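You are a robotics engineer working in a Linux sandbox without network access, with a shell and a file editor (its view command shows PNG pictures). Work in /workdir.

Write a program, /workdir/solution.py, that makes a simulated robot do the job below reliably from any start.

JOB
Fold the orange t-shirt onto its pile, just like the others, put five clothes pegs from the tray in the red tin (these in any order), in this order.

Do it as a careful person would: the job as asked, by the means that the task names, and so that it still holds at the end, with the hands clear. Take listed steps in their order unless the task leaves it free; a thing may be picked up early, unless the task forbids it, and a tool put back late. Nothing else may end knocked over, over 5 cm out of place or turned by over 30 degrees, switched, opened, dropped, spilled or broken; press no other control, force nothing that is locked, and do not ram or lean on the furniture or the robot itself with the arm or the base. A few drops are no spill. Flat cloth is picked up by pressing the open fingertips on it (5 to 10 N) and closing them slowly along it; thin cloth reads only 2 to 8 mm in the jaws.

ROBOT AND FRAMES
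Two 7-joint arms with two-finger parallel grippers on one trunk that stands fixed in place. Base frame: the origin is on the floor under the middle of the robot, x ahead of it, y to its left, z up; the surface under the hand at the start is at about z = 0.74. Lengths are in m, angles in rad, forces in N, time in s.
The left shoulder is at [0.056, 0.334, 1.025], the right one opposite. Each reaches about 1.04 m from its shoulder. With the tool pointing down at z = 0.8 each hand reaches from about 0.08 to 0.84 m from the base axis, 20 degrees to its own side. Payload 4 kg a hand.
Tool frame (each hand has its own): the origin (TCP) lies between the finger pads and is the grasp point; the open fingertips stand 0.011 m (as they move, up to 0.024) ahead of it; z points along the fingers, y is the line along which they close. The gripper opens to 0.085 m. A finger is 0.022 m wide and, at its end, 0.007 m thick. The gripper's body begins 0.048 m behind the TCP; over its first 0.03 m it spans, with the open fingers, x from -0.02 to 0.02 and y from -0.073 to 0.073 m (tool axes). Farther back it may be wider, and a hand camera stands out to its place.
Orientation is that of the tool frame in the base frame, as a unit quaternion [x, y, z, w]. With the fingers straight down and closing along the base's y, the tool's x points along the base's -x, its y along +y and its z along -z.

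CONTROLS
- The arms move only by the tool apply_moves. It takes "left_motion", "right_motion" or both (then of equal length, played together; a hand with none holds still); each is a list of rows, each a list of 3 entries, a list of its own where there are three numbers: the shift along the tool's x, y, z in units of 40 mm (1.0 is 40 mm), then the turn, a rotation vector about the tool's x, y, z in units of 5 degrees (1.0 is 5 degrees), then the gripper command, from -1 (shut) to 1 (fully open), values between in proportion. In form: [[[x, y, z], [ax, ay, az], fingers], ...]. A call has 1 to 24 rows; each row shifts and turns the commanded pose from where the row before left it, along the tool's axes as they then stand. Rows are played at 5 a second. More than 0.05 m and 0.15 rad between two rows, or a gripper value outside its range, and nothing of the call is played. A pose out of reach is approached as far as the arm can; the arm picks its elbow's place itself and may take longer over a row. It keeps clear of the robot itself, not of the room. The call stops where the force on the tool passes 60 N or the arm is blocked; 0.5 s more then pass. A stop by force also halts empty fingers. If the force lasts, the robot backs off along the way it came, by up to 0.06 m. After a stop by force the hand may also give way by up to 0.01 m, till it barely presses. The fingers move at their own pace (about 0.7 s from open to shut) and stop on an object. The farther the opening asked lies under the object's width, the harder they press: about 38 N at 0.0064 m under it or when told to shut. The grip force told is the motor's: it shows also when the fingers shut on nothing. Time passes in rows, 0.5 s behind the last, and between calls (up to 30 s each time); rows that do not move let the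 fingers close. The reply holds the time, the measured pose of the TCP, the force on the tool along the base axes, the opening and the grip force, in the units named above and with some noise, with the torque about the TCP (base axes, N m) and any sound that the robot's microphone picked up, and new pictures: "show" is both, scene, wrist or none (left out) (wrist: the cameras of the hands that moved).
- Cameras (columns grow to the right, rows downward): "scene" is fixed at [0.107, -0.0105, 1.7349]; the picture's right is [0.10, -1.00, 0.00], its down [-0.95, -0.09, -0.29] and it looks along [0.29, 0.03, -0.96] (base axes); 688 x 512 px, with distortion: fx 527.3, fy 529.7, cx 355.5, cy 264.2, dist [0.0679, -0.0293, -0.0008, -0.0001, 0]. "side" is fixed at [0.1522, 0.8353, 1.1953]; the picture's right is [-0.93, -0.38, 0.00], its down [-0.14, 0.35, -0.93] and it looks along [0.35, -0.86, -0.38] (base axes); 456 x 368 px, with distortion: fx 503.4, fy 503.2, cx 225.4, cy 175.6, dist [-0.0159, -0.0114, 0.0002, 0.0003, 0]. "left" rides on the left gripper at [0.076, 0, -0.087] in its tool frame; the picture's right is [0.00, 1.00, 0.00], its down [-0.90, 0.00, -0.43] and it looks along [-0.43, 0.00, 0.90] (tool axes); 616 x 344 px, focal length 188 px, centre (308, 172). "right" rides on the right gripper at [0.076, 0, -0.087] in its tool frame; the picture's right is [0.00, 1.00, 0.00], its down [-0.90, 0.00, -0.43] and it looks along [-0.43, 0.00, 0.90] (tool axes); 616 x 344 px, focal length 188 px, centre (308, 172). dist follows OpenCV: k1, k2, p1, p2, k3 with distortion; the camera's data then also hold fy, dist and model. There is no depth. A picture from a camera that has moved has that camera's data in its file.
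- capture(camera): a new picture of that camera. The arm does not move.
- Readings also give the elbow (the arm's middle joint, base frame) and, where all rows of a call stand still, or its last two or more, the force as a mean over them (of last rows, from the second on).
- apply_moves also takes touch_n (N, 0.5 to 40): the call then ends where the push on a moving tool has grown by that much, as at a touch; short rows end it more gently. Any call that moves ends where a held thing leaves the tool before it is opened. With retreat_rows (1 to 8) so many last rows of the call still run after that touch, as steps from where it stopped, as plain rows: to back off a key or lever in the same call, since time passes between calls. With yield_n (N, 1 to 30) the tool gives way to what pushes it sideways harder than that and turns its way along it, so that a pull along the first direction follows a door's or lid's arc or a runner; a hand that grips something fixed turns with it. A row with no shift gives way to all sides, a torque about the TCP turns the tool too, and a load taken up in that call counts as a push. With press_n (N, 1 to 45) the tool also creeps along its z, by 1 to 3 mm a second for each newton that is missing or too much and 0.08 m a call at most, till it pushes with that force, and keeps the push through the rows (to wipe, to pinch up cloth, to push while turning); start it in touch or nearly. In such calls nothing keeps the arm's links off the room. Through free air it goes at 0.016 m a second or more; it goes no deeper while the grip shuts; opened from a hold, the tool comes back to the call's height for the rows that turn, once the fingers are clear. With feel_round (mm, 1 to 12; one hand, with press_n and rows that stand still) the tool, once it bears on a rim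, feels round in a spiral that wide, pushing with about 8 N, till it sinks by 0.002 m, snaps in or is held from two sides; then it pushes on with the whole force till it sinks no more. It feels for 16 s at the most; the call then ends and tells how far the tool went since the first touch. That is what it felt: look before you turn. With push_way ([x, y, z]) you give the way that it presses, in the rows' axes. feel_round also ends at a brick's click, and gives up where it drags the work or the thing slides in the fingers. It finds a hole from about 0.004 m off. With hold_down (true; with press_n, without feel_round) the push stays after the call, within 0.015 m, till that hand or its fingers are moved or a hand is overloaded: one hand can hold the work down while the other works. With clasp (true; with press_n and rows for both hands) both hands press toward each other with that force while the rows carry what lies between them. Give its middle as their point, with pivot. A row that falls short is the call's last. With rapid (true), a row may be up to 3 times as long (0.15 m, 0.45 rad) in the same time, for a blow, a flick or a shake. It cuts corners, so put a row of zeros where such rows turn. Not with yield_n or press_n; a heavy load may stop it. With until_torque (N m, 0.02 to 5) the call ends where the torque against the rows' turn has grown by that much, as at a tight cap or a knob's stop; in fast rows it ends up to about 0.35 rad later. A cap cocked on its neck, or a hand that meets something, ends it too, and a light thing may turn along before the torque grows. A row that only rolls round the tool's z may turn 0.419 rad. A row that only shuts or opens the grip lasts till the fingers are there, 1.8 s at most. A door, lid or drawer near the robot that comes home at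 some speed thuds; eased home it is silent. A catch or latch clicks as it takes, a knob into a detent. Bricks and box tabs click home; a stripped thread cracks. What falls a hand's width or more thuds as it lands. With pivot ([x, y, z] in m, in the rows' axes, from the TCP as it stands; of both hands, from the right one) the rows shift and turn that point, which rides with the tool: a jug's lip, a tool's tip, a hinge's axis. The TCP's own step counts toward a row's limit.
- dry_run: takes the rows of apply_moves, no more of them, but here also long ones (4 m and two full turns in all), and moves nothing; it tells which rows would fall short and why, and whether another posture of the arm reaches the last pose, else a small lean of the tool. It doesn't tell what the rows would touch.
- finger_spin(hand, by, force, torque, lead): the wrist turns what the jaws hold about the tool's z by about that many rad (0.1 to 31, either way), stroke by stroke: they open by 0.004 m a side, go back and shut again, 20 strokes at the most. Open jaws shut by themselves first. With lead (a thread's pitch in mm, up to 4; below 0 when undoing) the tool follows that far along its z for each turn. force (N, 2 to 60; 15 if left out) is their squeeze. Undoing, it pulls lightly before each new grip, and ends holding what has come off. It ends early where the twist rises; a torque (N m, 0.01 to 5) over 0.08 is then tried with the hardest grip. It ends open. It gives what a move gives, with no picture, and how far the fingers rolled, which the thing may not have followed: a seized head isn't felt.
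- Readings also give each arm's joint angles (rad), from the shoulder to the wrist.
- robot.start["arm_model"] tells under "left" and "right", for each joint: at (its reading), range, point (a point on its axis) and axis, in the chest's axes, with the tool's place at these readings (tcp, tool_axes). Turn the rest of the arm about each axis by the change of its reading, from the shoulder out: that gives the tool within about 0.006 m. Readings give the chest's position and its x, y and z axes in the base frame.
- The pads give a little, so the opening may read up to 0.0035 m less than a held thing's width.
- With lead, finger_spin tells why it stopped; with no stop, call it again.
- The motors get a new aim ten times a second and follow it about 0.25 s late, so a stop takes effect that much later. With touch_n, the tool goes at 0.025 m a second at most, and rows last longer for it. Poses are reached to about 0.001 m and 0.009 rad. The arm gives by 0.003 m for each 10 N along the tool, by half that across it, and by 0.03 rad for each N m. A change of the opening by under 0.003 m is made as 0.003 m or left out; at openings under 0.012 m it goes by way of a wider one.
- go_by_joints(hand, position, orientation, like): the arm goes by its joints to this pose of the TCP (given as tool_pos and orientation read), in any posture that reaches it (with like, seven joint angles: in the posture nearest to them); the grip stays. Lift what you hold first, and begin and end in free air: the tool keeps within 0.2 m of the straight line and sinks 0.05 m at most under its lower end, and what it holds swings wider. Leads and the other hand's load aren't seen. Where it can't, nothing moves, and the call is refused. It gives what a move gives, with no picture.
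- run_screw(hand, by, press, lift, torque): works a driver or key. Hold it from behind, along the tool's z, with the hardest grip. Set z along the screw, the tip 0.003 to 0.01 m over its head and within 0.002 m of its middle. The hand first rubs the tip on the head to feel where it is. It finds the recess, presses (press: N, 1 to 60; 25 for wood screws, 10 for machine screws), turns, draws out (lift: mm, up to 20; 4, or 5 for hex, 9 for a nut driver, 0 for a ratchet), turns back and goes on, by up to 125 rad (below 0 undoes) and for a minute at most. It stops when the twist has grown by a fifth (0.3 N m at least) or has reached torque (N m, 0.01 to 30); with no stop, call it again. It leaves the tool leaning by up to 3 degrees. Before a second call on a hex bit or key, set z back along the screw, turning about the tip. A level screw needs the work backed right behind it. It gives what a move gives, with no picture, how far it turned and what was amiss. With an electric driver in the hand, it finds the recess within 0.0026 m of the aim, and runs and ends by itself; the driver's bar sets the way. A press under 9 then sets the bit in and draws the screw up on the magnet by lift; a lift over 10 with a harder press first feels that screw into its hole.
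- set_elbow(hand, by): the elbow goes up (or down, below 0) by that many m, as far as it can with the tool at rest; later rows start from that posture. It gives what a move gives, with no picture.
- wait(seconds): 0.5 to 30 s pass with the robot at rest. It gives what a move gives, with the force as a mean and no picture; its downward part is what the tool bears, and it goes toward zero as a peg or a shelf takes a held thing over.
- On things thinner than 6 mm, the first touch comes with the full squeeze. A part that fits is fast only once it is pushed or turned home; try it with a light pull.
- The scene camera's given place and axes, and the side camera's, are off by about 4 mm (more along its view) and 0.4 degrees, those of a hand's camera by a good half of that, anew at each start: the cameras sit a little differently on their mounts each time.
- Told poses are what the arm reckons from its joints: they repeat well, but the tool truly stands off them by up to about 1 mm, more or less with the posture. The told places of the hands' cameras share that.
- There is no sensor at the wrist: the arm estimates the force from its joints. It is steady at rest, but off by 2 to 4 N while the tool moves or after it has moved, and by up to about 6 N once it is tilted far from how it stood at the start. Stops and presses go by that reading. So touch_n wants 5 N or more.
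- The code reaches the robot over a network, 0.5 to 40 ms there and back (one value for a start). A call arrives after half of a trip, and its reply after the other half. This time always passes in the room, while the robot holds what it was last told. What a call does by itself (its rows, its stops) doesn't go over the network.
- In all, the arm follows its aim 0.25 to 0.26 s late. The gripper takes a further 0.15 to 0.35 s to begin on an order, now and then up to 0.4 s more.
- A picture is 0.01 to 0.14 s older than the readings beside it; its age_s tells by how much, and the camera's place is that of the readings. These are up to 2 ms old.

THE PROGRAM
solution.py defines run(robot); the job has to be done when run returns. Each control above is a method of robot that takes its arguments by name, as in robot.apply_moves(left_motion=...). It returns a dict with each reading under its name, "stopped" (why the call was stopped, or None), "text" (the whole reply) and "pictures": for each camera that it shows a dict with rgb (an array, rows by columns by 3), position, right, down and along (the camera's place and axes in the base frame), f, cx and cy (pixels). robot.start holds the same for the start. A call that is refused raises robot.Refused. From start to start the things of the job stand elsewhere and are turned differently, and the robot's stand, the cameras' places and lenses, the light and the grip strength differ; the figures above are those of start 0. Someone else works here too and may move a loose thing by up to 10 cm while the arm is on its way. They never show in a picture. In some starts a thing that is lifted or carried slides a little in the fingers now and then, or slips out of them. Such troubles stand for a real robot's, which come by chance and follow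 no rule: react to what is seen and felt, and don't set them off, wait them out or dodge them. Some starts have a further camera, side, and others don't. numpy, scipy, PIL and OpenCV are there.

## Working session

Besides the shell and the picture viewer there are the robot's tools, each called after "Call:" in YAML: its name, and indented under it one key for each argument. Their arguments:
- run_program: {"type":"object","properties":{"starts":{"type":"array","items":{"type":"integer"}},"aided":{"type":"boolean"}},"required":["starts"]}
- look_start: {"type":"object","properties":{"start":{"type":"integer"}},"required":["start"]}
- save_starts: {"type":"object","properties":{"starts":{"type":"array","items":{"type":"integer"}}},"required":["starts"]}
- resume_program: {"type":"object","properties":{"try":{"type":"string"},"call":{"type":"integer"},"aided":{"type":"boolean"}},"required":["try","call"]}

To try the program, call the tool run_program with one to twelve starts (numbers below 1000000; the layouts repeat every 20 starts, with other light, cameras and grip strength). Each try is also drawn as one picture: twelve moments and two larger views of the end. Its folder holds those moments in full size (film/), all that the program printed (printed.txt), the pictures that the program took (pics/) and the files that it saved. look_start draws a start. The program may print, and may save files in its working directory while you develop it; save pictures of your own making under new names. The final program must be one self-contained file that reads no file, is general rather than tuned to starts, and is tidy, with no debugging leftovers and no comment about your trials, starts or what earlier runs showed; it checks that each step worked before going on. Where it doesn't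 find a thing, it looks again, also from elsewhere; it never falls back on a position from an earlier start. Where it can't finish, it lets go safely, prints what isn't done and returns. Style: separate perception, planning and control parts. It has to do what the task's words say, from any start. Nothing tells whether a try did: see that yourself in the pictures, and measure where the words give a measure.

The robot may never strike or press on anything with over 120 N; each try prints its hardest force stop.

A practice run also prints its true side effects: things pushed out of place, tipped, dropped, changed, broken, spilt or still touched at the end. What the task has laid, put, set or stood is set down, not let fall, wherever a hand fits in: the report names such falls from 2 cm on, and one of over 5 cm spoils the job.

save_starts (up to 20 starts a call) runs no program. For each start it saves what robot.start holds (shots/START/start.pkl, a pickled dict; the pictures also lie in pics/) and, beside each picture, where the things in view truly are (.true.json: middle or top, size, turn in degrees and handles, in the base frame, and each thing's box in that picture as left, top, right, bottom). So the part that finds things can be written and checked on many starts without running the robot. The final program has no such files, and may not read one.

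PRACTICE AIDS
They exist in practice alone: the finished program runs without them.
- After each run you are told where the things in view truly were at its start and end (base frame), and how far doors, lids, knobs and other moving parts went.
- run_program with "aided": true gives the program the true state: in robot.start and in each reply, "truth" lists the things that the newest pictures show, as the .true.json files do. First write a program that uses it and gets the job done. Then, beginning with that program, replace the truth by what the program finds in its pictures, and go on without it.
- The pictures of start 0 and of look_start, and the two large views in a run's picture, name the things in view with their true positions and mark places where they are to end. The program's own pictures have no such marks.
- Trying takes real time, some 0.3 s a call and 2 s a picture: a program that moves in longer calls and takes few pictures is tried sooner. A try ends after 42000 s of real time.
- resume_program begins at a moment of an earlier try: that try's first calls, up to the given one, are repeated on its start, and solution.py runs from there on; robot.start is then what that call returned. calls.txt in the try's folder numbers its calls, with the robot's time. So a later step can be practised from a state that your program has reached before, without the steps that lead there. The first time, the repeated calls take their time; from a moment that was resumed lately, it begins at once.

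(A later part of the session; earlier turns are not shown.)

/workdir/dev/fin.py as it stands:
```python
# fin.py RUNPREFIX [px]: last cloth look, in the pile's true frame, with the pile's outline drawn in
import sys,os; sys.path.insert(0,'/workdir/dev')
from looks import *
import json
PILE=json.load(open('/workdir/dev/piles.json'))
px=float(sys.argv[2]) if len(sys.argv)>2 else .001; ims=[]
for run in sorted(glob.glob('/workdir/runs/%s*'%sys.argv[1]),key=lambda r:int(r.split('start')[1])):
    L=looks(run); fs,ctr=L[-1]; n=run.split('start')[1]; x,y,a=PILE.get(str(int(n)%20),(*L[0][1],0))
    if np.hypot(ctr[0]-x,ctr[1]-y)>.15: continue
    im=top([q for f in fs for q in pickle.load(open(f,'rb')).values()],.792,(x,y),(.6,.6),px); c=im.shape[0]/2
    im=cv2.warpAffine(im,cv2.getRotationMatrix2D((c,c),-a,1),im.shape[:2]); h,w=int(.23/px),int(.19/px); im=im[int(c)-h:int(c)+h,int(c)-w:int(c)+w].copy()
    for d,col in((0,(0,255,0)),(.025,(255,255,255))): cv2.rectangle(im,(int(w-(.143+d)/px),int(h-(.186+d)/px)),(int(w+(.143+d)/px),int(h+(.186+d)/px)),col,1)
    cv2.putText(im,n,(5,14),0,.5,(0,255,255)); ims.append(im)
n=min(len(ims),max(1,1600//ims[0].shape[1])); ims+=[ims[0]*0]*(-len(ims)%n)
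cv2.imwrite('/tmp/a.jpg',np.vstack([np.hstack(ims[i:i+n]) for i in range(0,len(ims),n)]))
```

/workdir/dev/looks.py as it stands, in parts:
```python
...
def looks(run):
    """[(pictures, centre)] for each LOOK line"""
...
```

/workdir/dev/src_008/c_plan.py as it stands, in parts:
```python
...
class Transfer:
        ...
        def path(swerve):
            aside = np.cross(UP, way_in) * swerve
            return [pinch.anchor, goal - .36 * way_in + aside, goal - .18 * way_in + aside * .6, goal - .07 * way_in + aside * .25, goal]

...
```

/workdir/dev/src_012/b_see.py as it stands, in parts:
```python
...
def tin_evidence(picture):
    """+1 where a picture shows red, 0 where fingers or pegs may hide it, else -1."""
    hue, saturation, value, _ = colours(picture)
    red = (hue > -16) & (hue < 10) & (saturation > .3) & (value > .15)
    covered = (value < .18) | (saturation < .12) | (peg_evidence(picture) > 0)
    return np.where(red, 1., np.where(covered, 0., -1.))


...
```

```bash
cd /workdir; ls runs/012_start0; for n in 0 7 15; do echo == $n; grep -n '!\|TOW\|LOOK\|MISS' runs/012_start$n/log.txt | cut -c1-330 | head -14; done; sed -n '150,165p' runs/012_start0/calls.txt | cut -c1-300; tail -3 runs/012_start0/calls.txt | cut -c1-400
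```

```text
calls.txt
film
film.png
log.txt
pics
printed.txt
snap_00_look.pkl
snap_01_look.pkl
snap_02_look.pkl
snap_03_look.pkl
snap_04_look.pkl
snap_05_look.pkl
snap_06_look.pkl
snap_07_look.pkl
snap_08_pinch.pkl
snap_09_down.pkl
snap_10_look.pkl
snap_11_look.pkl
snap_12_look.pkl
snap_13_pinch.pkl
snap_14_down.pkl
snap_15_look.pkl
snap_16_look.pkl
snap_17_look.pkl
snap_18_pinch.pkl
snap_19_down.pkl
snap_20_look.pkl
snap_21_look.pkl
snap_22_look.pkl
snap_23_pinch.pkl
solution.py
== 0
12:LOOK mid [ 0.471 -0.664] yaw 2.5 0.364 x 0.291 flanks 0.140 -0.141 area 0.0974 hidden 0.00
17:LOOK mid [ 0.584 -0.202] yaw -0.2 0.705 x 0.762 flanks 0.250 -0.250 area 0.3728 hidden 0.00
29:LOOK mid [ 0.583 -0.318] yaw -0.9 0.702 x 0.515 flanks 0.254 -0.134 area 0.2773 hidden 0.00
41:LOOK mid [ 0.58  -0.207] yaw -0.8 0.703 x 0.290 flanks 0.142 -0.142 area 0.1919 hidden 0.00
53:LOOK mid [ 0.4   -0.203] yaw -1.9 0.356 x 0.296 flanks 0.145 -0.145 area 0.0948 hidden 0.00
55:TOW [([0.394, -0.203], 178), ([0.529, -0.14], 161), ([0.647, -0.14], 135), ([0.728, -0.193], 104), ([0.762, -0.274], 71), ([0.757, -0.326], 50)]
59:     ! right hand out of reach, approached as far as the arm can: row 5 (row 5: joint 1 at its end (1 is at the shoulder); short by 0.01 m and 0.017 rad) | stopped= None
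60:     ! right hand out of reach, approached as far as the arm can: row 1 (row 1: joint 1 at its end (1 is at the shoulder); short by 0.011 m and 0.017 rad) | stopped= None
61:     ! right hand out of reach, approached as far as the arm can: row 1 (row 1: joint 1 at its end (1 is at the shoulder); short by 0.026 m and 0.035 rad) | stopped= None
62:     ! right hand out of reach, approached as far as the arm can: row 1 (row 1: joint 1 at its end (1 is at the shoulder); short by 0.02 m and 0.035 rad) | stopped= None
63:     ! right hand out of reach, approached as far as the arm can: row 1 (row 1: joint 1 at its end (1 is at the shoulder); short by 0.02 m and 0.035 rad) | stopped= None
64:     ! right hand out of reach, approached as far as the arm can: row 1 (row 1: joint 1 at its end (1 is at the shoulder); short by 0.019 m and 0.035 rad) | stopped= None
65:     ! right hand out of reach, approached as far as the arm can: row 1 (row 1: joint 1 at its end (1 is at the shoulder); short by 0.018 m and 0.035 rad) | stopped= None
66:     ! right hand out of reach, approached as far as the arm can: row 1 (row 1: joint 1 at its end (1 is at the shoulder); short by 0.018 m and 0.035 rad) | stopped= None
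== 7
12:LOOK mid [ 0.48 -0.66] yaw 10.2 0.362 x 0.285 flanks 0.139 -0.138 area 0.0948 hidden 0.00
17:LOOK mid [ 0.637 -0.198] yaw -0.1 0.698 x 0.752 flanks 0.246 -0.249 area 0.3655 hidden 0.00
29:LOOK mid [ 0.635 -0.313] yaw -0.7 0.693 x 0.511 flanks 0.252 -0.132 area 0.2723 hidden 0.00
41:LOOK mid [ 0.634 -0.199] yaw 0.2 0.692 x 0.278 flanks 0.136 -0.135 area 0.1834 hidden 0.00
50:LOOK mid [ 0.611 -0.199] yaw 0.8 0.693 x 0.278 flanks 0.135 -0.134 area 0.1821 hidden 0.00
62:LOOK mid [ 0.431 -0.207] yaw 1.3 0.360 x 0.278 flanks 0.137 -0.134 area 0.0911 hidden 0.00
64:TOW [([0.428, -0.206], 181), ([0.565, -0.138], 164), ([0.665, -0.148], 133), ([0.714, -0.208], 95), ([0.717, -0.287], 58), ([0.717, -0.287], 58)]
68:     ! right hand out of reach, approached as far as the arm can: row 4 (row 4: joint 1 at its end (1 is at the shoulder); short by 0.005 m and 0.0 rad) | stopped= None
69:     ! right hand out of reach, approached as far as the arm can: row 1 (row 1: joint 1 at its end (1 is at the shoulder); short by 0.022 m and 0.017 rad) | stopped= None
70:     ! right hand out of reach, approached as far as the arm can: row 1 (row 1: joint 1 at its end (1 is at the shoulder); short by 0.019 m and 0.035 rad) | stopped= None
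71:     ! right hand out of reach, approached as far as the arm can: row 1 (row 1: joint 1 at its end (1 is at the shoulder); short by 0.018 m and 0.017 rad) | stopped= None
72:     ! right hand out of reach, approached as far as the arm can: row 1 (row 1: joint 1 at its end (1 is at the shoulder); short by 0.017 m and 0.017 rad) | stopped= None
73:     ! right hand out of reach, approached as far as the arm can: row 1 (row 1: joint 1 at its end (1 is at the shoulder); short by 0.017 m and 0.017 rad) | stopped= None
74:     ! right hand out of reach, approached as far as the arm can: row 1 (row 1: joint 1 at its end (1 is at the shoulder); short by 0.016 m and 0.017 rad) | stopped= None
== 15
12:LOOK mid [ 0.502 -0.664] yaw 9.0 0.364 x 0.285 flanks 0.137 -0.140 area 0.0955 hidden 0.00
17:LOOK mid [ 0.582 -0.156] yaw -0.3 0.701 x 0.754 flanks 0.248 -0.247 area 0.3681 hidden 0.00
29:LOOK mid [ 0.58  -0.274] yaw -1.4 0.697 x 0.503 flanks 0.242 -0.130 area 0.2653 hidden 0.00
41:LOOK mid [ 0.583 -0.17 ] yaw -1.2 0.696 x 0.289 flanks 0.139 -0.140 area 0.1876 hidden 0.00
53:LOOK mid [ 0.374 -0.166] yaw -2.8 0.349 x 0.293 flanks 0.144 -0.144 area 0.0909 hidden 0.00
55:TOW [([0.364, -0.165], 177), ([0.496, -0.115], 157), ([0.627, -0.119], 133), ([0.715, -0.175], 104), ([0.748, -0.258], 70), ([0.747, -0.296], 57)]
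59:     ! right hand out of reach, approached as far as the arm can: row 5 (row 5: joint 1 at its end (1 is at the shoulder); short by 0.015 m and 0.017 rad) | stopped= None
60:     ! right hand out of reach, approached as far as the arm can: row 1 (row 1: joint 1 at its end (1 is at the shoulder); short by 0.01 m and 0.017 rad) | stopped= None
61:     ! right hand out of reach, approached as far as the arm can: row 1 (row 1: joint 1 at its end (1 is at the shoulder); short by 0.017 m and 0.035 rad) | stopped= None
62:     ! right hand out of reach, approached as far as the arm can: row 1 (row 1: joint 1 at its end (1 is at the shoulder); short by 0.015 m and 0.035 rad) | stopped= None
63:     ! right hand out of reach, approached as far as the arm can: row 1 (row 1: joint 1 at its end (1 is at the shoulder); short by 0.013 m and 0.017 rad) | stopped= None
64:     ! right hand out of reach, approached as far as the arm can: row 1 (row 1: joint 1 at its end (1 is at the shoulder); short by 0.029 m and 0.052 rad) | stopped= None
65:     ! right hand out of reach, approached as far as the arm can: row 1 (row 1: joint 1 at its end (1 is at the shoulder); short by 0.026 m and 0.052 rad) | stopped= None
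66:     ! right hand out of reach, approached as far as the arm can: row 1 (row 1: joint 1 at its end (1 is at the shoulder); short by 0.025 m and 0.052 rad) | stopped= None
150 184.2 s apply_moves
151 184.9 s apply_moves
152 185.6 s apply_moves
153 186.3 s apply_moves
154 187.1 s apply_moves
155 187.8 s apply_moves
156 188.5 s apply_moves
157 189.2 s apply_moves
158 190.0 s apply_moves
159 190.7 s apply_moves
160 191.4 s apply_moves
161 192.1 s apply_moves
162 192.9 s apply_moves
163 193.6 s apply_moves
164 194.3 s apply_moves
165 195.1 s apply_moves
1290 1010.7 s apply_moves
1291 1011.4 s apply_moves
1292 1012.2 s apply_moves
```

```bash
cd /workdir; for n in 0 3 4 6 7 8 13 15 17 19; do echo == $n $(head -1 runs/012_start$n/log.txt | cut -c1-120) bangs $(grep -c '!' runs/012_start$n/log.txt); grep 'LOOK\|MISS' runs/012_start$n/log.txt | tail -n +4 | cut -c1-250; grep '!' runs/012_start$n/log.txt | cut -c1-170| head -2; grep 'real=' runs/012_start$n/log.txt | tail -1 | cut -c1-40; done
```

```text
== 0 variant 0 {'lift': 0.17, 'low': 0.07, 'yaw': 90, 'tilt': 15, 'stroke': 0.0, 'lean': 35, 'bend': 0.035} bangs 1210
LOOK mid [ 0.58  -0.207] yaw -0.8 0.703 x 0.290 flanks 0.142 -0.142 area 0.1919 hidden 0.00
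LOOK mid [ 0.4   -0.203] yaw -1.9 0.356 x 0.296 flanks 0.145 -0.145 area 0.0948 hidden 0.00
     ! right hand out of reach, approached as far as the arm can: row 5 (row 5: joint 1 at its end (1 is at the shoulder); short by 0.01 m and 0.017 rad) | stopped= None
     ! right hand out of reach, approached as far as the arm can: row 1 (row 1: joint 1 at its end (1 is at the shoulder); short by 0.011 m and 0.017 rad) | stopped= None
pinch        t=133.0 real=2662 | r [0.54
== 3 variant 3 {'lift': 0.17, 'low': 0.07, 'yaw': 90, 'tilt': 0, 'stroke': 0.0, 'lean': 35, 'bend': 0.035} bangs 3
LOOK mid [ 0.628 -0.25 ] yaw -0.1 0.696 x 0.276 flanks 0.134 -0.136 area 0.1811 hidden 0.00
LOOK mid [ 0.599 -0.25 ] yaw 0.0 0.694 x 0.272 flanks 0.134 -0.134 area 0.1792 hidden 0.00
LOOK mid [ 0.401 -0.251] yaw 2.1 0.358 x 0.285 flanks 0.140 -0.139 area 0.0898 hidden 0.00
LOOK mid [ 0.806 -0.418] yaw -41.5 0.287 x 0.357 flanks 0.160 -0.175 area 0.0918 hidden 0.00
LOOK mid [ 0.519 -0.741] yaw 5.2 0.370 x 0.303 flanks 0.149 -0.148 area 0.1024 hidden 0.00
     ! right hand out of reach, approached as far as the arm can: row 12 (row 12: joint 1 at its end (1 is at the shoulder); short by 0.003 m and 0.0 rad) | stopped= None
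     ! right hand out of reach, approached as far as the arm can: row 1 (row 1: joint 1 at its end (1 is at the shoulder); short by 0.014 m and 0.035 rad) | stopped= None
rise         t=322.6 real=4923 | r [0.40
== 4 variant 4 {'lift': 0.17, 'low': 0.07, 'yaw': 90, 'tilt': 15, 'stroke': 0.04, 'lean': 35, 'bend': 0.035} bangs 1
LOOK mid [ 0.632 -0.245] yaw -0.4 0.698 x 0.284 flanks 0.139 -0.138 area 0.1883 hidden 0.00
LOOK mid [ 0.61  -0.245] yaw -0.3 0.697 x 0.284 flanks 0.139 -0.136 area 0.1870 hidden 0.00
LOOK mid [ 0.426 -0.241] yaw -0.5 0.357 x 0.289 flanks 0.140 -0.143 area 0.0935 hidden 0.00
LOOK mid [ 0.785 -0.415] yaw -38.9 0.288 x 0.352 flanks 0.163 -0.174 area 0.0936 hidden 0.00
LOOK mid [ 0.495 -0.734] yaw 3.5 0.373 x 0.302 flanks 0.149 -0.147 area 0.1033 hidden 0.00
     ! right hand out of reach, approached as far as the arm can: row 12 (row 12: joint 1 at its end (1 is at the shoulder); short by 0.003 m and 0.0 rad) | stopped= None
rise         t=318.8 real=4896 | r [0.38
== 6 variant 6 {'lift': 0.2, 'low': 0.07, 'yaw': 90, 'tilt': 15, 'stroke': 0.04, 'lean': 35, 'bend': 0.035} bangs 0
LOOK mid [ 0.676 -0.111] yaw 0.1 0.700 x 0.290 flanks 0.143 -0.136 area 0.1899 hidden 0.00
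LOOK mid [ 0.643 -0.11 ] yaw 0.1 0.702 x 0.288 flanks 0.140 -0.137 area 0.1892 hidden 0.00
LOOK mid [ 0.473 -0.114] yaw 1.0 0.364 x 0.288 flanks 0.141 -0.140 area 0.0935 hidden 0.00
LOOK mid [ 0.767 -0.238] yaw -30.0 0.290 x 0.362 flanks 0.171 -0.178 area 0.0967 hidden 0.00
LOOK mid [ 0.543 -0.603] yaw 16.2 0.372 x 0.306 flanks 0.149 -0.149 area 0.1040 hidden 0.00
rise         t=306.5 real=4656 | r [0.43
== 7 variant 7 {'lift': 0.17, 'low': 0.07, 'yaw': 90, 'tilt': 15, 'stroke': 0.0, 'lean': 35, 'bend': 0.035} bangs 1399
LOOK mid [ 0.634 -0.199] yaw 0.2 0.692 x 0.278 flanks 0.136 -0.135 area 0.1834 hidden 0.00
LOOK mid [ 0.611 -0.199] yaw 0.8 0.693 x 0.278 flanks 0.135 -0.134 area 0.1821 hidden 0.00
LOOK mid [ 0.431 -0.207] yaw 1.3 0.360 x 0.278 flanks 0.137 -0.134 area 0.0911 hidden 0.00
     ! right hand out of reach, approached as far as the arm can: row 4 (row 4: joint 1 at its end (1 is at the shoulder); short by 0.005 m and 0.0 rad) | stopped= None
     ! right hand out of reach, approached as far as the arm can: row 1 (row 1: joint 1 at its end (1 is at the shoulder); short by 0.022 m and 0.017 rad) | stopped= None
pinch        t=148.0 real=2588 | r [0.56
== 8 variant 8 {'lift': 0.17, 'low': 0.07, 'yaw': 80, 'tilt': 25, 'stroke': 0.0, 'lean': 35, 'bend': 0.035} bangs 0
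LOOK mid [ 0.583 -0.11 ] yaw 0.1 0.702 x 0.292 flanks 0.146 -0.144 area 0.1964 hidden 0.00
LOOK mid [ 0.399 -0.117] yaw 1.9 0.366 x 0.301 flanks 0.149 -0.146 area 0.0990 hidden 0.00
LOOK mid [ 0.737 -0.225] yaw -42.1 0.305 x 0.368 flanks 0.173 -0.181 area 0.1017 hidden 0.00
LOOK mid [ 0.435 -0.536] yaw 3.7 0.371 x 0.309 flanks 0.151 -0.149 area 0.1059 hidden 0.00
rise         t=291.4 real=4731 | r [0.32
== 13 variant 13 {'lift': 0.17, 'low': 0.07, 'yaw': 70, 'tilt': 15, 'stroke': 0.0, 'lean': 35, 'bend': 0.035} bangs 75
LOOK mid [ 0.578 -0.207] yaw 0.4 0.693 x 0.283 flanks 0.136 -0.138 area 0.1844 hidden 0.00
LOOK mid [ 0.387 -0.208] yaw 0.9 0.363 x 0.292 flanks 0.140 -0.140 area 0.0955 hidden 0.00
LOOK mid [ 0.722 -0.346] yaw -41.3 0.290 x 0.363 flanks 0.169 -0.181 area 0.0968 hidden 0.00
LOOK mid [ 0.43 -0.67] yaw 4.2 0.370 x 0.296 flanks 0.144 -0.145 area 0.1009 hidden 0.00
     ! right hand out of reach, approached as far as the arm can: row 7 (row 7: joint 1 at its end (1 is at the shoulder); short by 0.014 m and 0.035 rad) | stopped= None
     ! right hand out of reach, approached as far as the arm can: row 1 (row 1: joint 1 at its end (1 is at the shoulder); short by 0.009 m and 0.017 rad) | stopped= None
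rise         t=351.5 real=6830 | r [0.31
== 15 variant 15 {'lift': 0.12, 'low': 0.07, 'yaw': 90, 'tilt': 15, 'stroke': 0.0, 'lean': 35, 'bend': 0.035} bangs 1332
LOOK mid [ 0.583 -0.17 ] yaw -1.2 0.696 x 0.289 flanks 0.139 -0.140 area 0.1876 hidden 0.00
LOOK mid [ 0.374 -0.166] yaw -2.8 0.349 x 0.293 flanks 0.144 -0.144 area 0.0909 hidden 0.00
     ! right hand out of reach, approached as far as the arm can: row 5 (row 5: joint 1 at its end (1 is at the shoulder); short by 0.015 m and 0.017 rad) | stopped= None
     ! right hand out of reach, approached as far as the arm can: row 1 (row 1: joint 1 at its end (1 is at the shoulder); short by 0.01 m and 0.017 rad) | stopped= None
pinch        t=130.8 real=2445 | r [0.51
== 17 variant 17 {'lift': 0.14, 'low': 0.1, 'yaw': 90, 'tilt': 15, 'stroke': 0.0, 'lean': 35, 'bend': 0.035} bangs 0
LOOK mid [ 0.579 -0.239] yaw -0.3 0.699 x 0.281 flanks 0.137 -0.139 area 0.1859 hidden 0.00
LOOK mid [ 0.378 -0.235] yaw -0.5 0.365 x 0.284 flanks 0.133 -0.141 area 0.0931 hidden 0.00
LOOK mid [ 0.767 -0.398] yaw -37.9 0.282 x 0.366 flanks 0.173 -0.181 area 0.0957 hidden 0.00
LOOK mid [ 0.492 -0.743] yaw 8.4 0.371 x 0.300 flanks 0.146 -0.146 area 0.1008 hidden 0.00
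rise         t=208.4 real=4364 | r [0.37
== 19 variant 19 {'lift': 0.2, 'low': 0.1, 'yaw': 90, 'tilt': 15, 'stroke': 0.0, 'lean': 35, 'bend': 0.035} bangs 0
LOOK mid [ 0.68  -0.189] yaw -0.0 0.700 x 0.294 flanks 0.143 -0.143 area 0.1929 hidden 0.00
LOOK mid [ 0.622 -0.19 ] yaw 0.2 0.704 x 0.287 flanks 0.142 -0.140 area 0.1903 hidden 0.00
LOOK mid [ 0.457 -0.187] yaw -0.2 0.374 x 0.298 flanks 0.145 -0.143 area 0.1027 hidden 0.00
LOOK mid [ 0.832 -0.354] yaw 43.7 0.372 x 0.298 flanks 0.144 -0.148 area 0.1019 hidden 0.00
LOOK mid [ 0.505 -0.653] yaw 0.6 0.376 x 0.309 flanks 0.152 -0.150 area 0.1072 hidden 0.00
rise         t=302.7 real=4617 | r [0.39
```

```bash
cd /workdir; python3 dev/fin.py 012 .0009
```

```text
(no output)
```

View /tmp/a.jpg

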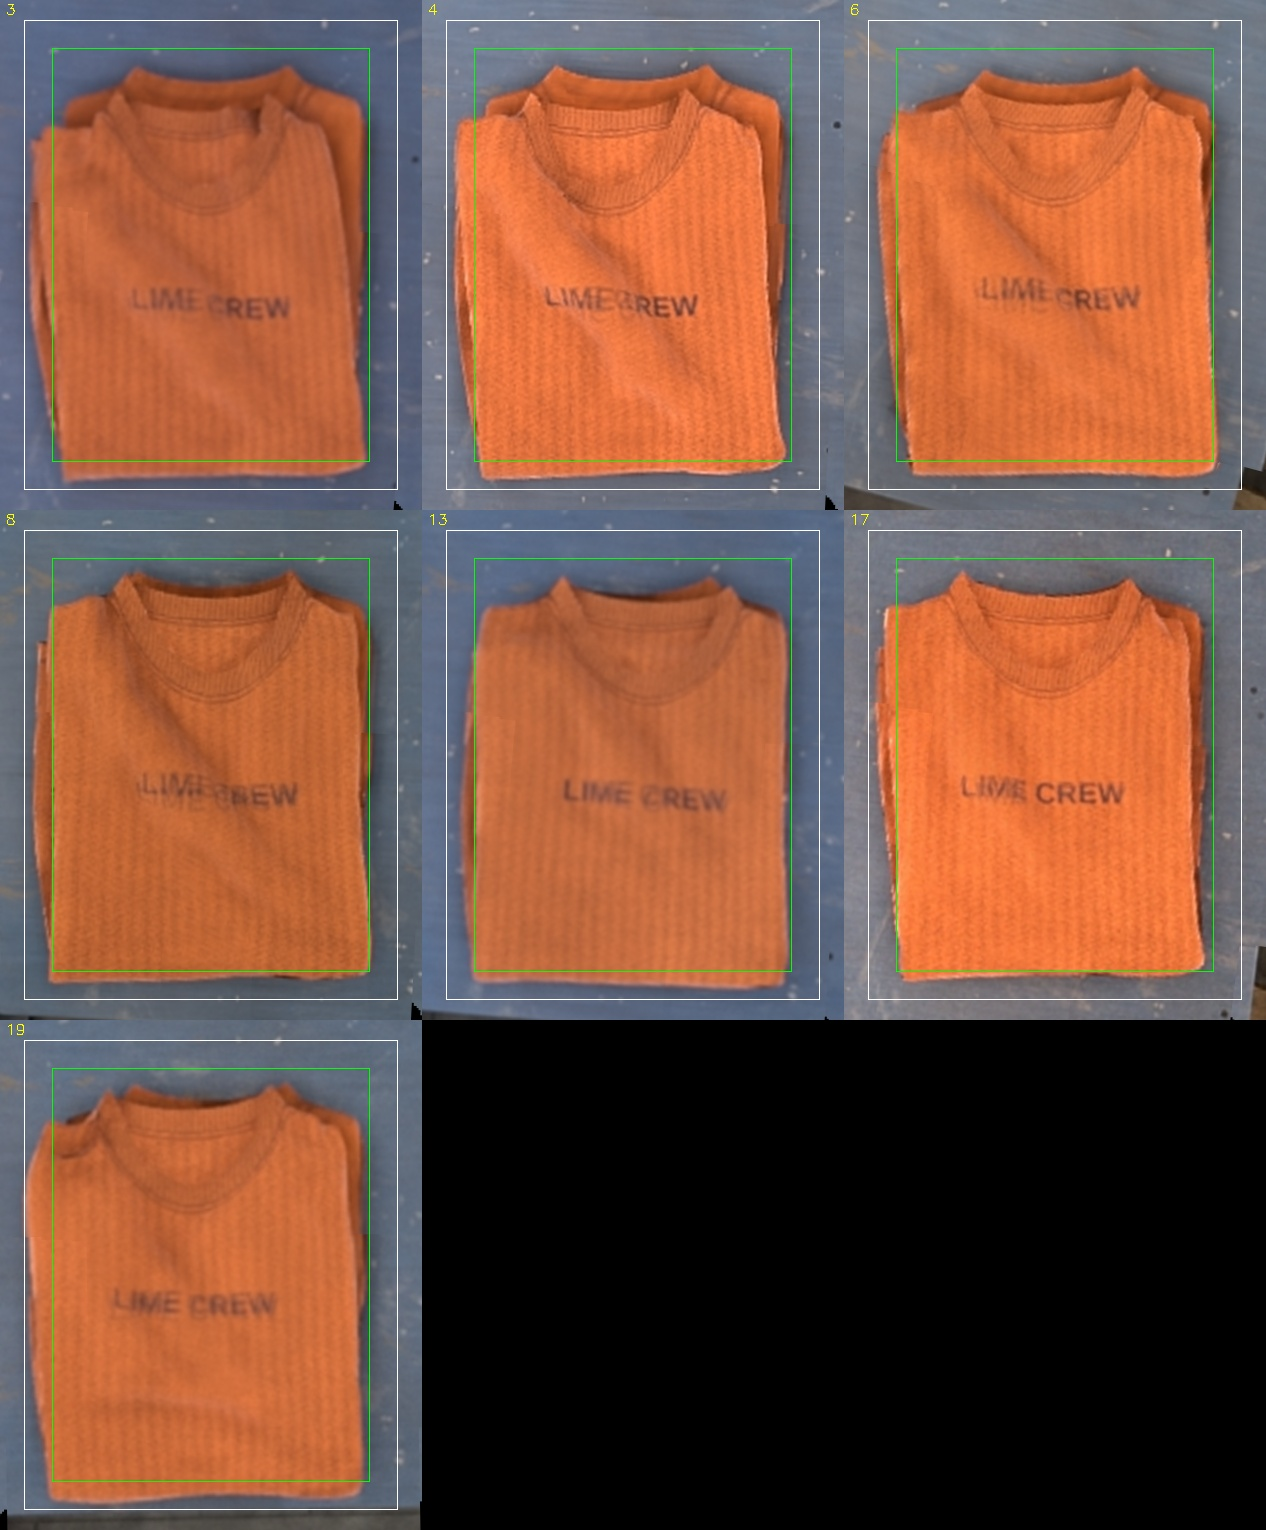

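```bash
cd /workdir; python3 - <<'E'
import pickle,numpy as np
s=pickle.load(open('shots/0/start.pkl','rb'))
for h in('left','right'):
    m=s['arm_model'][h]; print(h,np.round(m['range'],2).tolist()); print(np.round(m['axis'],2).tolist()); print(np.round(m['point'],3).tolist())
E
sed -n '50,58p' runs/012_start0/log.txt | cut -c1-260; tail -2 runs/012_start0/log.txt | cut -c1-250; echo; grep -v '^view' runs/012_start17/log.txt | sed -n '/SURVEY/,$p' | cut -c1-200 | tail -50
```

```text
left [[-3.05, 3.05], [-2.2, 2.2], [-3.05, 3.05], [0.03, 2.53], [-3.05, 3.05], [-2.04, 2.04], [-3.05, 3.05]]
[[0.0, 0.0, -1.0], [-0.65, 0.76, 0.0], [0.49, 0.42, 0.76], [0.29, 0.74, -0.6], [0.86, -0.48, -0.17], [0.49, 0.87, -0.0], [-0.0, -0.0, -1.0]]
[[0.06, 0.33, -0.128], [0.056, 0.334, 0.0], [0.156, 0.427, 0.161], [0.257, 0.511, 0.325], [0.435, 0.406, 0.293], [0.526, 0.356, 0.275], [0.526, 0.355, 0.108]]
right [[-3.05, 3.05], [-2.2, 2.2], [-3.05, 3.05], [0.03, 2.53], [-3.05, 3.05], [-2.04, 2.04], [-3.05, 3.05]]
[[0.0, 0.0, 1.0], [-0.11, 0.99, 0.0], [-0.58, -0.07, -0.81], [-0.55, 0.76, 0.33], [-0.75, -0.63, 0.2], [-0.64, 0.77, 0.0], [-0.0, -0.0, 1.0]]
[[0.06, -0.33, -0.128], [0.061, -0.335, 0.0], [0.182, -0.328, 0.171], [0.3, -0.309, 0.345], [0.453, -0.173, 0.306], [0.533, -0.106, 0.285], [0.533, -0.106, 0.118]]
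view         t=120.4 real=2312 | l [0.421, 0.22, 1.051] F=[0.5, -1.2, 0.5] w=0.0852 g=0 | r [0.511, -0.205, 1.007] F=[-0.1, -1.6, -1.3] w=0.0852 g=0
view         t=122.2 real=2318 | l [0.421, 0.22, 1.05] F=[-1.0, 0.5, 0.8] w=0.0852 g=0 | r [0.337, -0.134, 1.008] F=[2.8, -1.1, -1.3] w=0.0852 g=0
view         t=124.3 real=2326 | l [0.419, 0.219, 1.05] F=[-0.5, -0.3, 2.1] w=0.0852 g=0 | r [0.337, -0.277, 1.009] F=[1.0, -1.1, -0.4] w=0.0852 g=0
LOOK mid [ 0.4   -0.203] yaw -1.9 0.356 x 0.296 flanks 0.145 -0.145 area 0.0948 hidden 0.00
   truth [[0.282, -0.273, 0.757], [0.286, -0.12, 0.75], [0.35, -0.254, 0.775], [0.417, -0.218, 0.745]] [0.243, -0.192, 0.742] 0.786 0.27
TOW [([0.394, -0.203], 178), ([0.529, -0.14], 161), ([0.647, -0.14], 135), ([0.728, -0.193], 104), ([0.762, -0.274], 71), ([0.757, -0.326], 50)]
pinch        t=129.4 real=2406 | r [0.572, -0.091, 0.746] F=[1.4, -1.8, 1.5] w=0.0624 g=1
pinch        t=133.0 real=2662 | r [0.542, -0.09, 0.75] F=[5.6, -0.6, 6.0] w=0.0064 g=19
   truth [[0.282, -0.273, 0.757], [0.287, -0.119, 0.75], [0.35, -0.254, 0.775], [0.417, -0.217, 0.745]] [0.243, -0.192, 0.742] 0.786 0.26
     ! right hand out of reach, approached as far as the arm can: row 1 (row 1: joint 1 at its end (1 is at the shoulder); short by 0.025 m and 0.035 rad) | stopped= None
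     ! right hand out of reach, approached as far as the arm can: row 1 (row 1: joint 1 at its end (1 is at the shoulder); short by 0.025 m and 0.035 rad) | stopped= None

SURVEY inside 0 loose 5
hover        t=177.6 real=4250 | l [0.428, 0.151, 0.801] F=[0.0, -0.8, -1.0] w=0.0280 g=0
   pegs #35 4/5 (0.428 0.152 78 e 3 1 0) (0.544 0.120 81 e 3 -0 1) (0.466 0.138 72 e 2 -3 1) (0.505 0.130 78 e 2 -0 1)
pick         t=178.6 real=4254 | l [0.428, 0.152, 0.801] F=[0.1, -0.3, -1.1] w=0.0280 g=0
touch_down   t=181.8 real=4265 | l [0.427, 0.152, 0.743] F=[-0.6, -0.4, 0.1] w=0.0280 g=0
rise         t=182.6 real=4268 | l [0.427, 0.153, 0.747] F=[0.3, -0.6, -1.2] w=0.0280 g=0
grip         t=183.7 real=4272 | l [0.427, 0.153, 0.747] F=[0.3, -0.7, -1.3] w=0.0156 g=32
rise         t=184.9 real=4276 | l [0.427, 0.153, 0.801] F=[-0.6, -0.1, -1.6] w=0.0156 g=32
hover        t=186.5 real=4282 | l [0.272, 0.096, 0.801] F=[0.7, -1.4, -0.5] w=0.0156 g=32
   tin #36 0/1
hover        t=188.1 real=4288 | l [0.272, 0.096, 0.881] F=[0.9, -1.6, -1.9] w=0.0156 g=32
   tin #37 1/1 (0.293 0.104 -81 e 1 -3 0)
hover        t=189.8 real=4295 | l [0.265, 0.099, 0.801] F=[0.7, -0.7, -0.4] w=0.0156 g=31
   tin #38 0/1
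hover        t=191.3 real=4302 | l [0.265, 0.099, 0.882] F=[0.6, -0.1, -1.2] w=0.0156 g=32
   tin #39 1/1 (0.292 0.104 -81 e 0 -3 0)
hover        t=192.8 real=4308 | l [0.264, 0.099, 0.801] F=[0.4, 0.3, -0.8] w=0.0156 g=32
   tin #40 0/1
hover        t=194.3 real=4315 | l [0.264, 0.1, 0.88] F=[0.2, 0.2, -1.3] w=0.0156 g=32
   tin #41 1/1 (0.293 0.104 -81 e 1 -3 0)
hover        t=195.9 real=4322 | l [0.265, 0.099, 0.802] F=[0.4, -0.5, -1.1] w=0.0156 g=32
   tin #42 0/1
hover        t=197.4 real=4329 | l [0.265, 0.099, 0.881] F=[0.3, -0.4, -2.8] w=0.0156 g=32
   tin #43 1/1 (0.293 0.104 -81 e 1 -3 0)
touch_down   t=204.3 real=4352 | l [0.265, 0.099, 0.747] F=[0.8, -0.2, -0.2] w=0.0156 g=32
grip         t=205.6 real=4357 | l [0.265, 0.099, 0.747] F=[0.7, -0.3, -0.5] w=0.0284 g=0
rise         t=207.7 real=4362 | l [0.265, 0.099, 0.94] F=[1.2, -0.3, -0.7] w=0.0284 g=0
rise         t=208.4 real=4364 | r [0.377, -0.823, 1.042] F=[-1.0, -1.5, -0.7] w=0.0848 g=0
```

View /workdir/runs/012_start0/film.png

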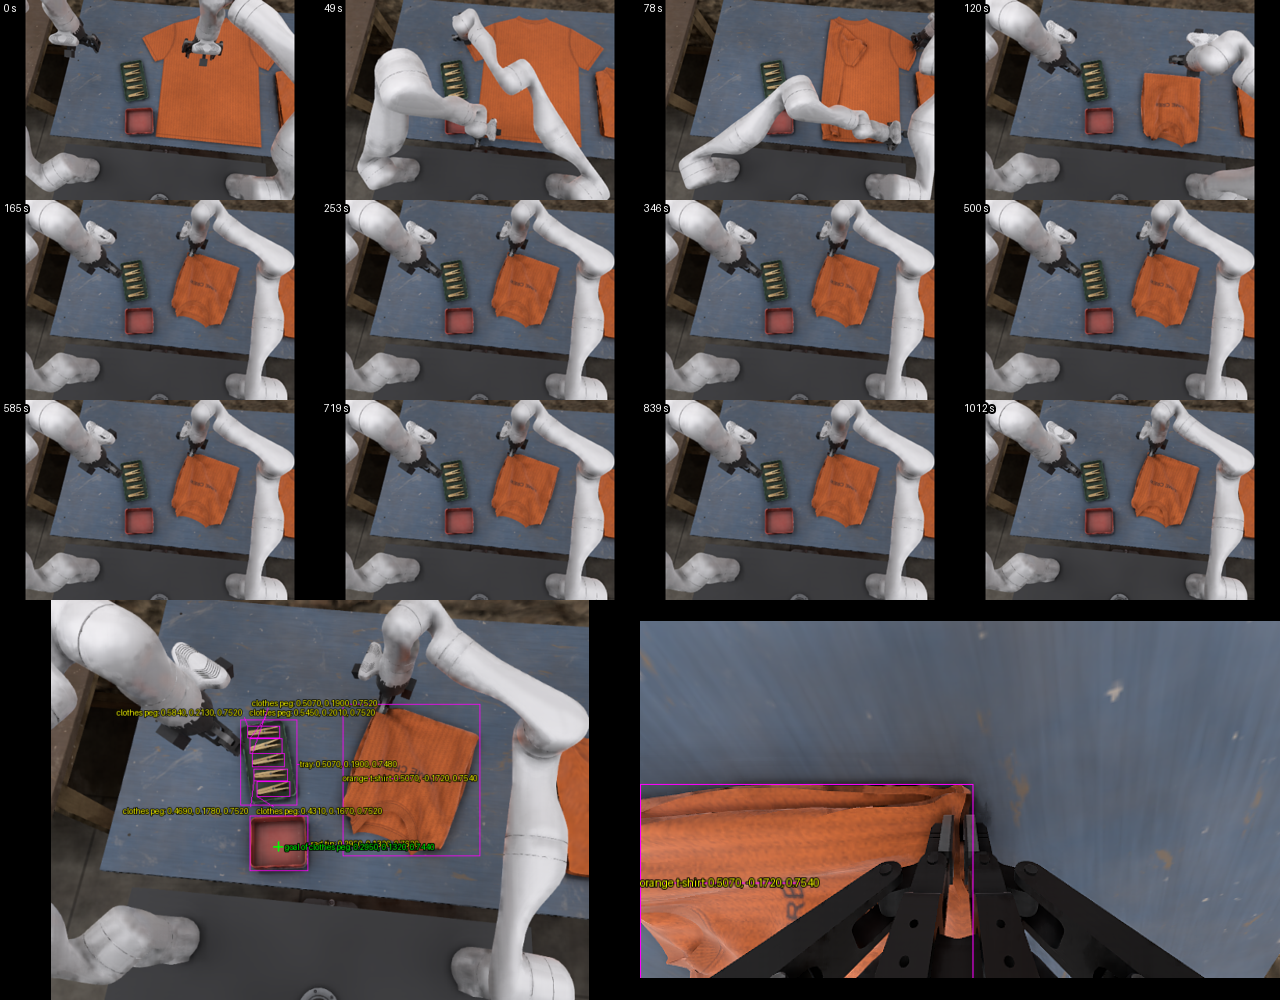

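```bash
cd /workdir; python3 - <<'E'
import pickle,cv2,numpy as np,sys
exec(open('src/a_head.py').read()+open('src/b_see.py').read())
ims=[]
for k in (36,37,38):
    p=pickle.load(open('runs/012_start17/snap_%02d_peg.pkl'%k,'rb'))['left']
    e=tin_evidence(p); ims.append(np.hstack([p['rgb'][...,::-1],np.repeat(((e+1)*127).astype('u1')[...,None],3,2)]))
cv2.imwrite('/tmp/a.jpg',np.vstack(ims))
E
grep -h 'tin #' runs/012_start{3,4,6,8,13,19}/log.txt | sed 's/.*e //' | tr '\n' ' '
```

```text
-0 18 89) -0 -1 -1) 1 -3 -1) -0 18 89) -1 -1 -1) -0 -2 -1) -0 20 89) -0 -1 -1) -0 -4 -1) -0 18 89) 4 1 -1) 5 2 -1) -0 18 89) 4 -0 -1) 5 1 -1) -0 18 89) 2 19 0) -1 -2 0) -2 -3 0) 5 17 0) -3 -2 0) -3 -4 0) 3 19 0) -2 -3 0) -2 -4 0) 3 19 0) 4 -3 0) 5 -3 0) 3 19 0) 4 -3 0) 5 -3 0) 3 17 0) 2 1 0) -0 -2 0) 2 1 0) 2 -2 0) 2 2 0) -0 -2 0) 2 2 0) 4 0 0) 2 2 0) 4 0 0) 2 2 0) 3 6 88) -3 -7 -89) -4 -9 -89) 7 -3 1) -5 -4 1) -6 -8 88) 4 5 -89) -4 -4 1) -4 -4 1) 2 5 -89) 5 -5 -2) 6 -4 1) -4 -8 88) 5 -5 -2) 7 -5 -2) -2 -8 88) 5 20 -90) -1 -1 0) -1 -2 0) 5 20 -90) 0 -1 0) 0 -3 0) 5 18 -90) 0 -1 0) 0 -2 0) 5 18 -90) 2 -0 0) 2 -0 0) 5 18 -90) 3 1 0) 2 -0 0) 5 20 -90) 2 0 -1) 1 -2 2) 2 0 -1) 2 -2 -1) 1 0 -1) 1 -3 -1) 4 0 -1) 4 1 -1) 4 0 -1) 3 2 -1) 1 0 -1) 
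```

View /tmp/a.jpg

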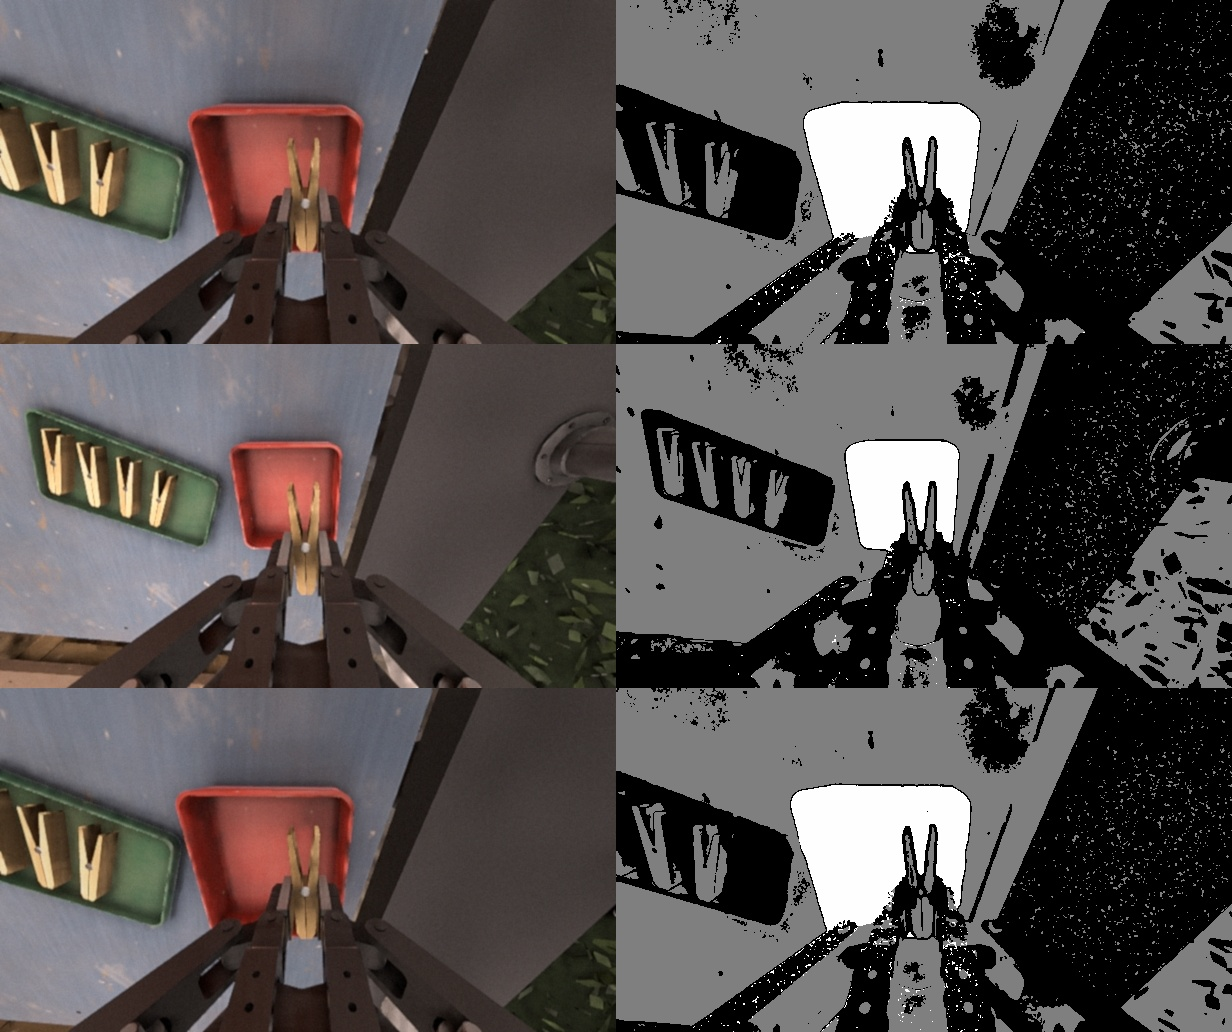

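```bash
cd /workdir; cat dev/looks.py | head -45; python3 - <<'E'
import sys; sys.path.insert(0,'dev')
from looks import *
for n in (0,3,4,6,7,8,13,15,17,19): print(n,[(i,np.round(c,2).tolist()) for i,(f,c) in enumerate(looks('runs/012_start%d'%n))][3:])
E
```

```text
# looks.py RUNPREFIX k[,k..] z span px : top views (ortho) of the k-th LOOK, all starts
import sys,glob,pickle,cv2,numpy as np,re
sys.path.insert(0,'/workdir'); 
def top(pics,z,ctr,span=(.8,.56),px=.0016):
    X=ctr[0]+span[0]/2-np.arange(0,span[0],px); Y=ctr[1]+span[1]/2-np.arange(0,span[1],px)
    G=np.stack(np.broadcast_arrays(X[:,None],Y[None,:],z),-1); acc=0; W=1e-12
    for p in pics:
        r=G-np.array(p['position']); d=np.maximum(r@p['along'],1e-6)
        c=(p['f']*(r@p['right'])/d+p['cx']-.5).astype('f4'); w=(p['f']*(r@p['down'])/d+p['cy']-.5).astype('f4')
        half=np.array([(0,.63),(.46,.63),(.44,.48),(.3,.32),(.3,.09),(.51,.07),(.74,.34),(.95,.39),(1.7,.8),(1.7,1),(0,1)]); m=np.ones(p['rgb'].shape[:2],'f4')
        for s in(1,-1): cv2.fillPoly(m,[(half*(s,1)*p['f']+(p['cx'],p['cy'])).astype('i4')],0)
        k=(cv2.remap(m,c,w,cv2.INTER_LINEAR)>.99)*(-r[...,2]/np.linalg.norm(r,axis=-1))**24
        acc=acc+k[...,None]*cv2.remap(p['rgb'][...,::-1].astype('f4'),c,w,cv2.INTER_CUBIC); W=W+k
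    im=np.clip(acc/W[...,None],0,255).astype('u1').copy()
    for x in np.arange(0,1.3,.1):
        i=int((X[0]-x)/px)
        if 0<=i<len(X): cv2.putText(im,'-%.1f'%x,(0,i+3),0,.35,(255,255,255))
    for y in np.arange(-1.1,.6,.1):
        j=int((Y[0]-y)/px)
        if 0<=j<len(Y): cv2.putText(im,'|%.1f'%y,(j-1,len(X)-3),0,.35,(255,255,255))
    return im
def looks(run):
    """[(pictures, centre)] for each LOOK line"""
    fs=[f for f in sorted(glob.glob(run+'/snap_*_look.pkl'))]; out=[]; n=0; i=0
    lines=open(run+'/log.txt').read().split('\n')
    total=sum(l.startswith('view') for l in lines); extra=len(fs)-total; i=extra
    for l in lines:
        if l.startswith('view'): n+=1
        elif l.startswith('LOOK'):
            out.append((fs[i:i+n],[float(x) for x in re.search(r'\[(.*?)\]',l).group(1).split()])); i+=n; n=0
        elif l[:1].isalpha() and n: i+=n; n=0
    return out
if __name__=='__main__':
    runs=sorted(glob.glob('/workdir/runs/%s*'%sys.argv[1]),key=lambda r:int(r.split('start')[1])); ks=[int(k) for k in sys.argv[2].split(',')]; z=float(sys.argv[3]); span=eval(sys.argv[4]); ims=[]
    for k in ks:
      for run in runs:
        try: fs,ctr=looks(run)[k]
        except IndexError: continue
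        p=[q for f in fs for q in pickle.load(open(f,'rb')).values()]
        im=top(p,z,ctr,span,float(sys.argv[5]) if len(sys.argv)>5 else .0016); cv2.putText(im,run.split('/')[-1]+' #%d'%k,(30,12),0,.45,(0,255,255)); ims.append(im)
    n=max(1,1900//ims[0].shape[1]); n=min(n,len(ims),len(runs)); n=3 if n in(4,5) and len(runs)==6 else n
    ims+=[ims[0]*0]*(-len(ims)%n)
    cv2.imwrite('/tmp/a.jpg',np.vstack([np.hstack(ims[i:i+n]) for i in range(0,len(ims),n)]))
0 [(3, [0.58, -0.21]), (4, [0.4, -0.2])]
3 [(3, [0.63, -0.25]), (4, [0.6, -0.25]), (5, [0.4, -0.25]), (6, [0.81, -0.42]), (7, [0.52, -0.74])]
4 [(3, [0.63, -0.24]), (4, [0.61, -0.24]), (5, [0.43, -0.24]), (6, [0.78, -0.42]), (7, [0.5, -0.73])]
6 [(3, [0.68, -0.11]), (4, [0.64, -0.11]), (5, [0.47, -0.11]), (6, [0.77, -0.24]), (7, [0.54, -0.6])]
7 [(3, [0.63, -0.2]), (4, [0.61, -0.2]), (5, [0.43, -0.21])]
8 [(3, [0.58, -0.11]), (4, [0.4, -0.12]), (5, [0.74, -0.22]), (6, [0.44, -0.54])]
13 [(3, [0.58, -0.21]), (4, [0.39, -0.21]), (5, [0.72, -0.35]), (6, [0.43, -0.67])]
15 [(3, [0.58, -0.17]), (4, [0.37, -0.17])]
17 [(3, [0.58, -0.24]), (4, [0.38, -0.24]), (5, [0.77, -0.4]), (6, [0.49, -0.74])]
19 [(3, [0.68, -0.19]), (4, [0.62, -0.19]), (5, [0.46, -0.19]), (6, [0.83, -0.35]), (7, [0.5, -0.65])]
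```

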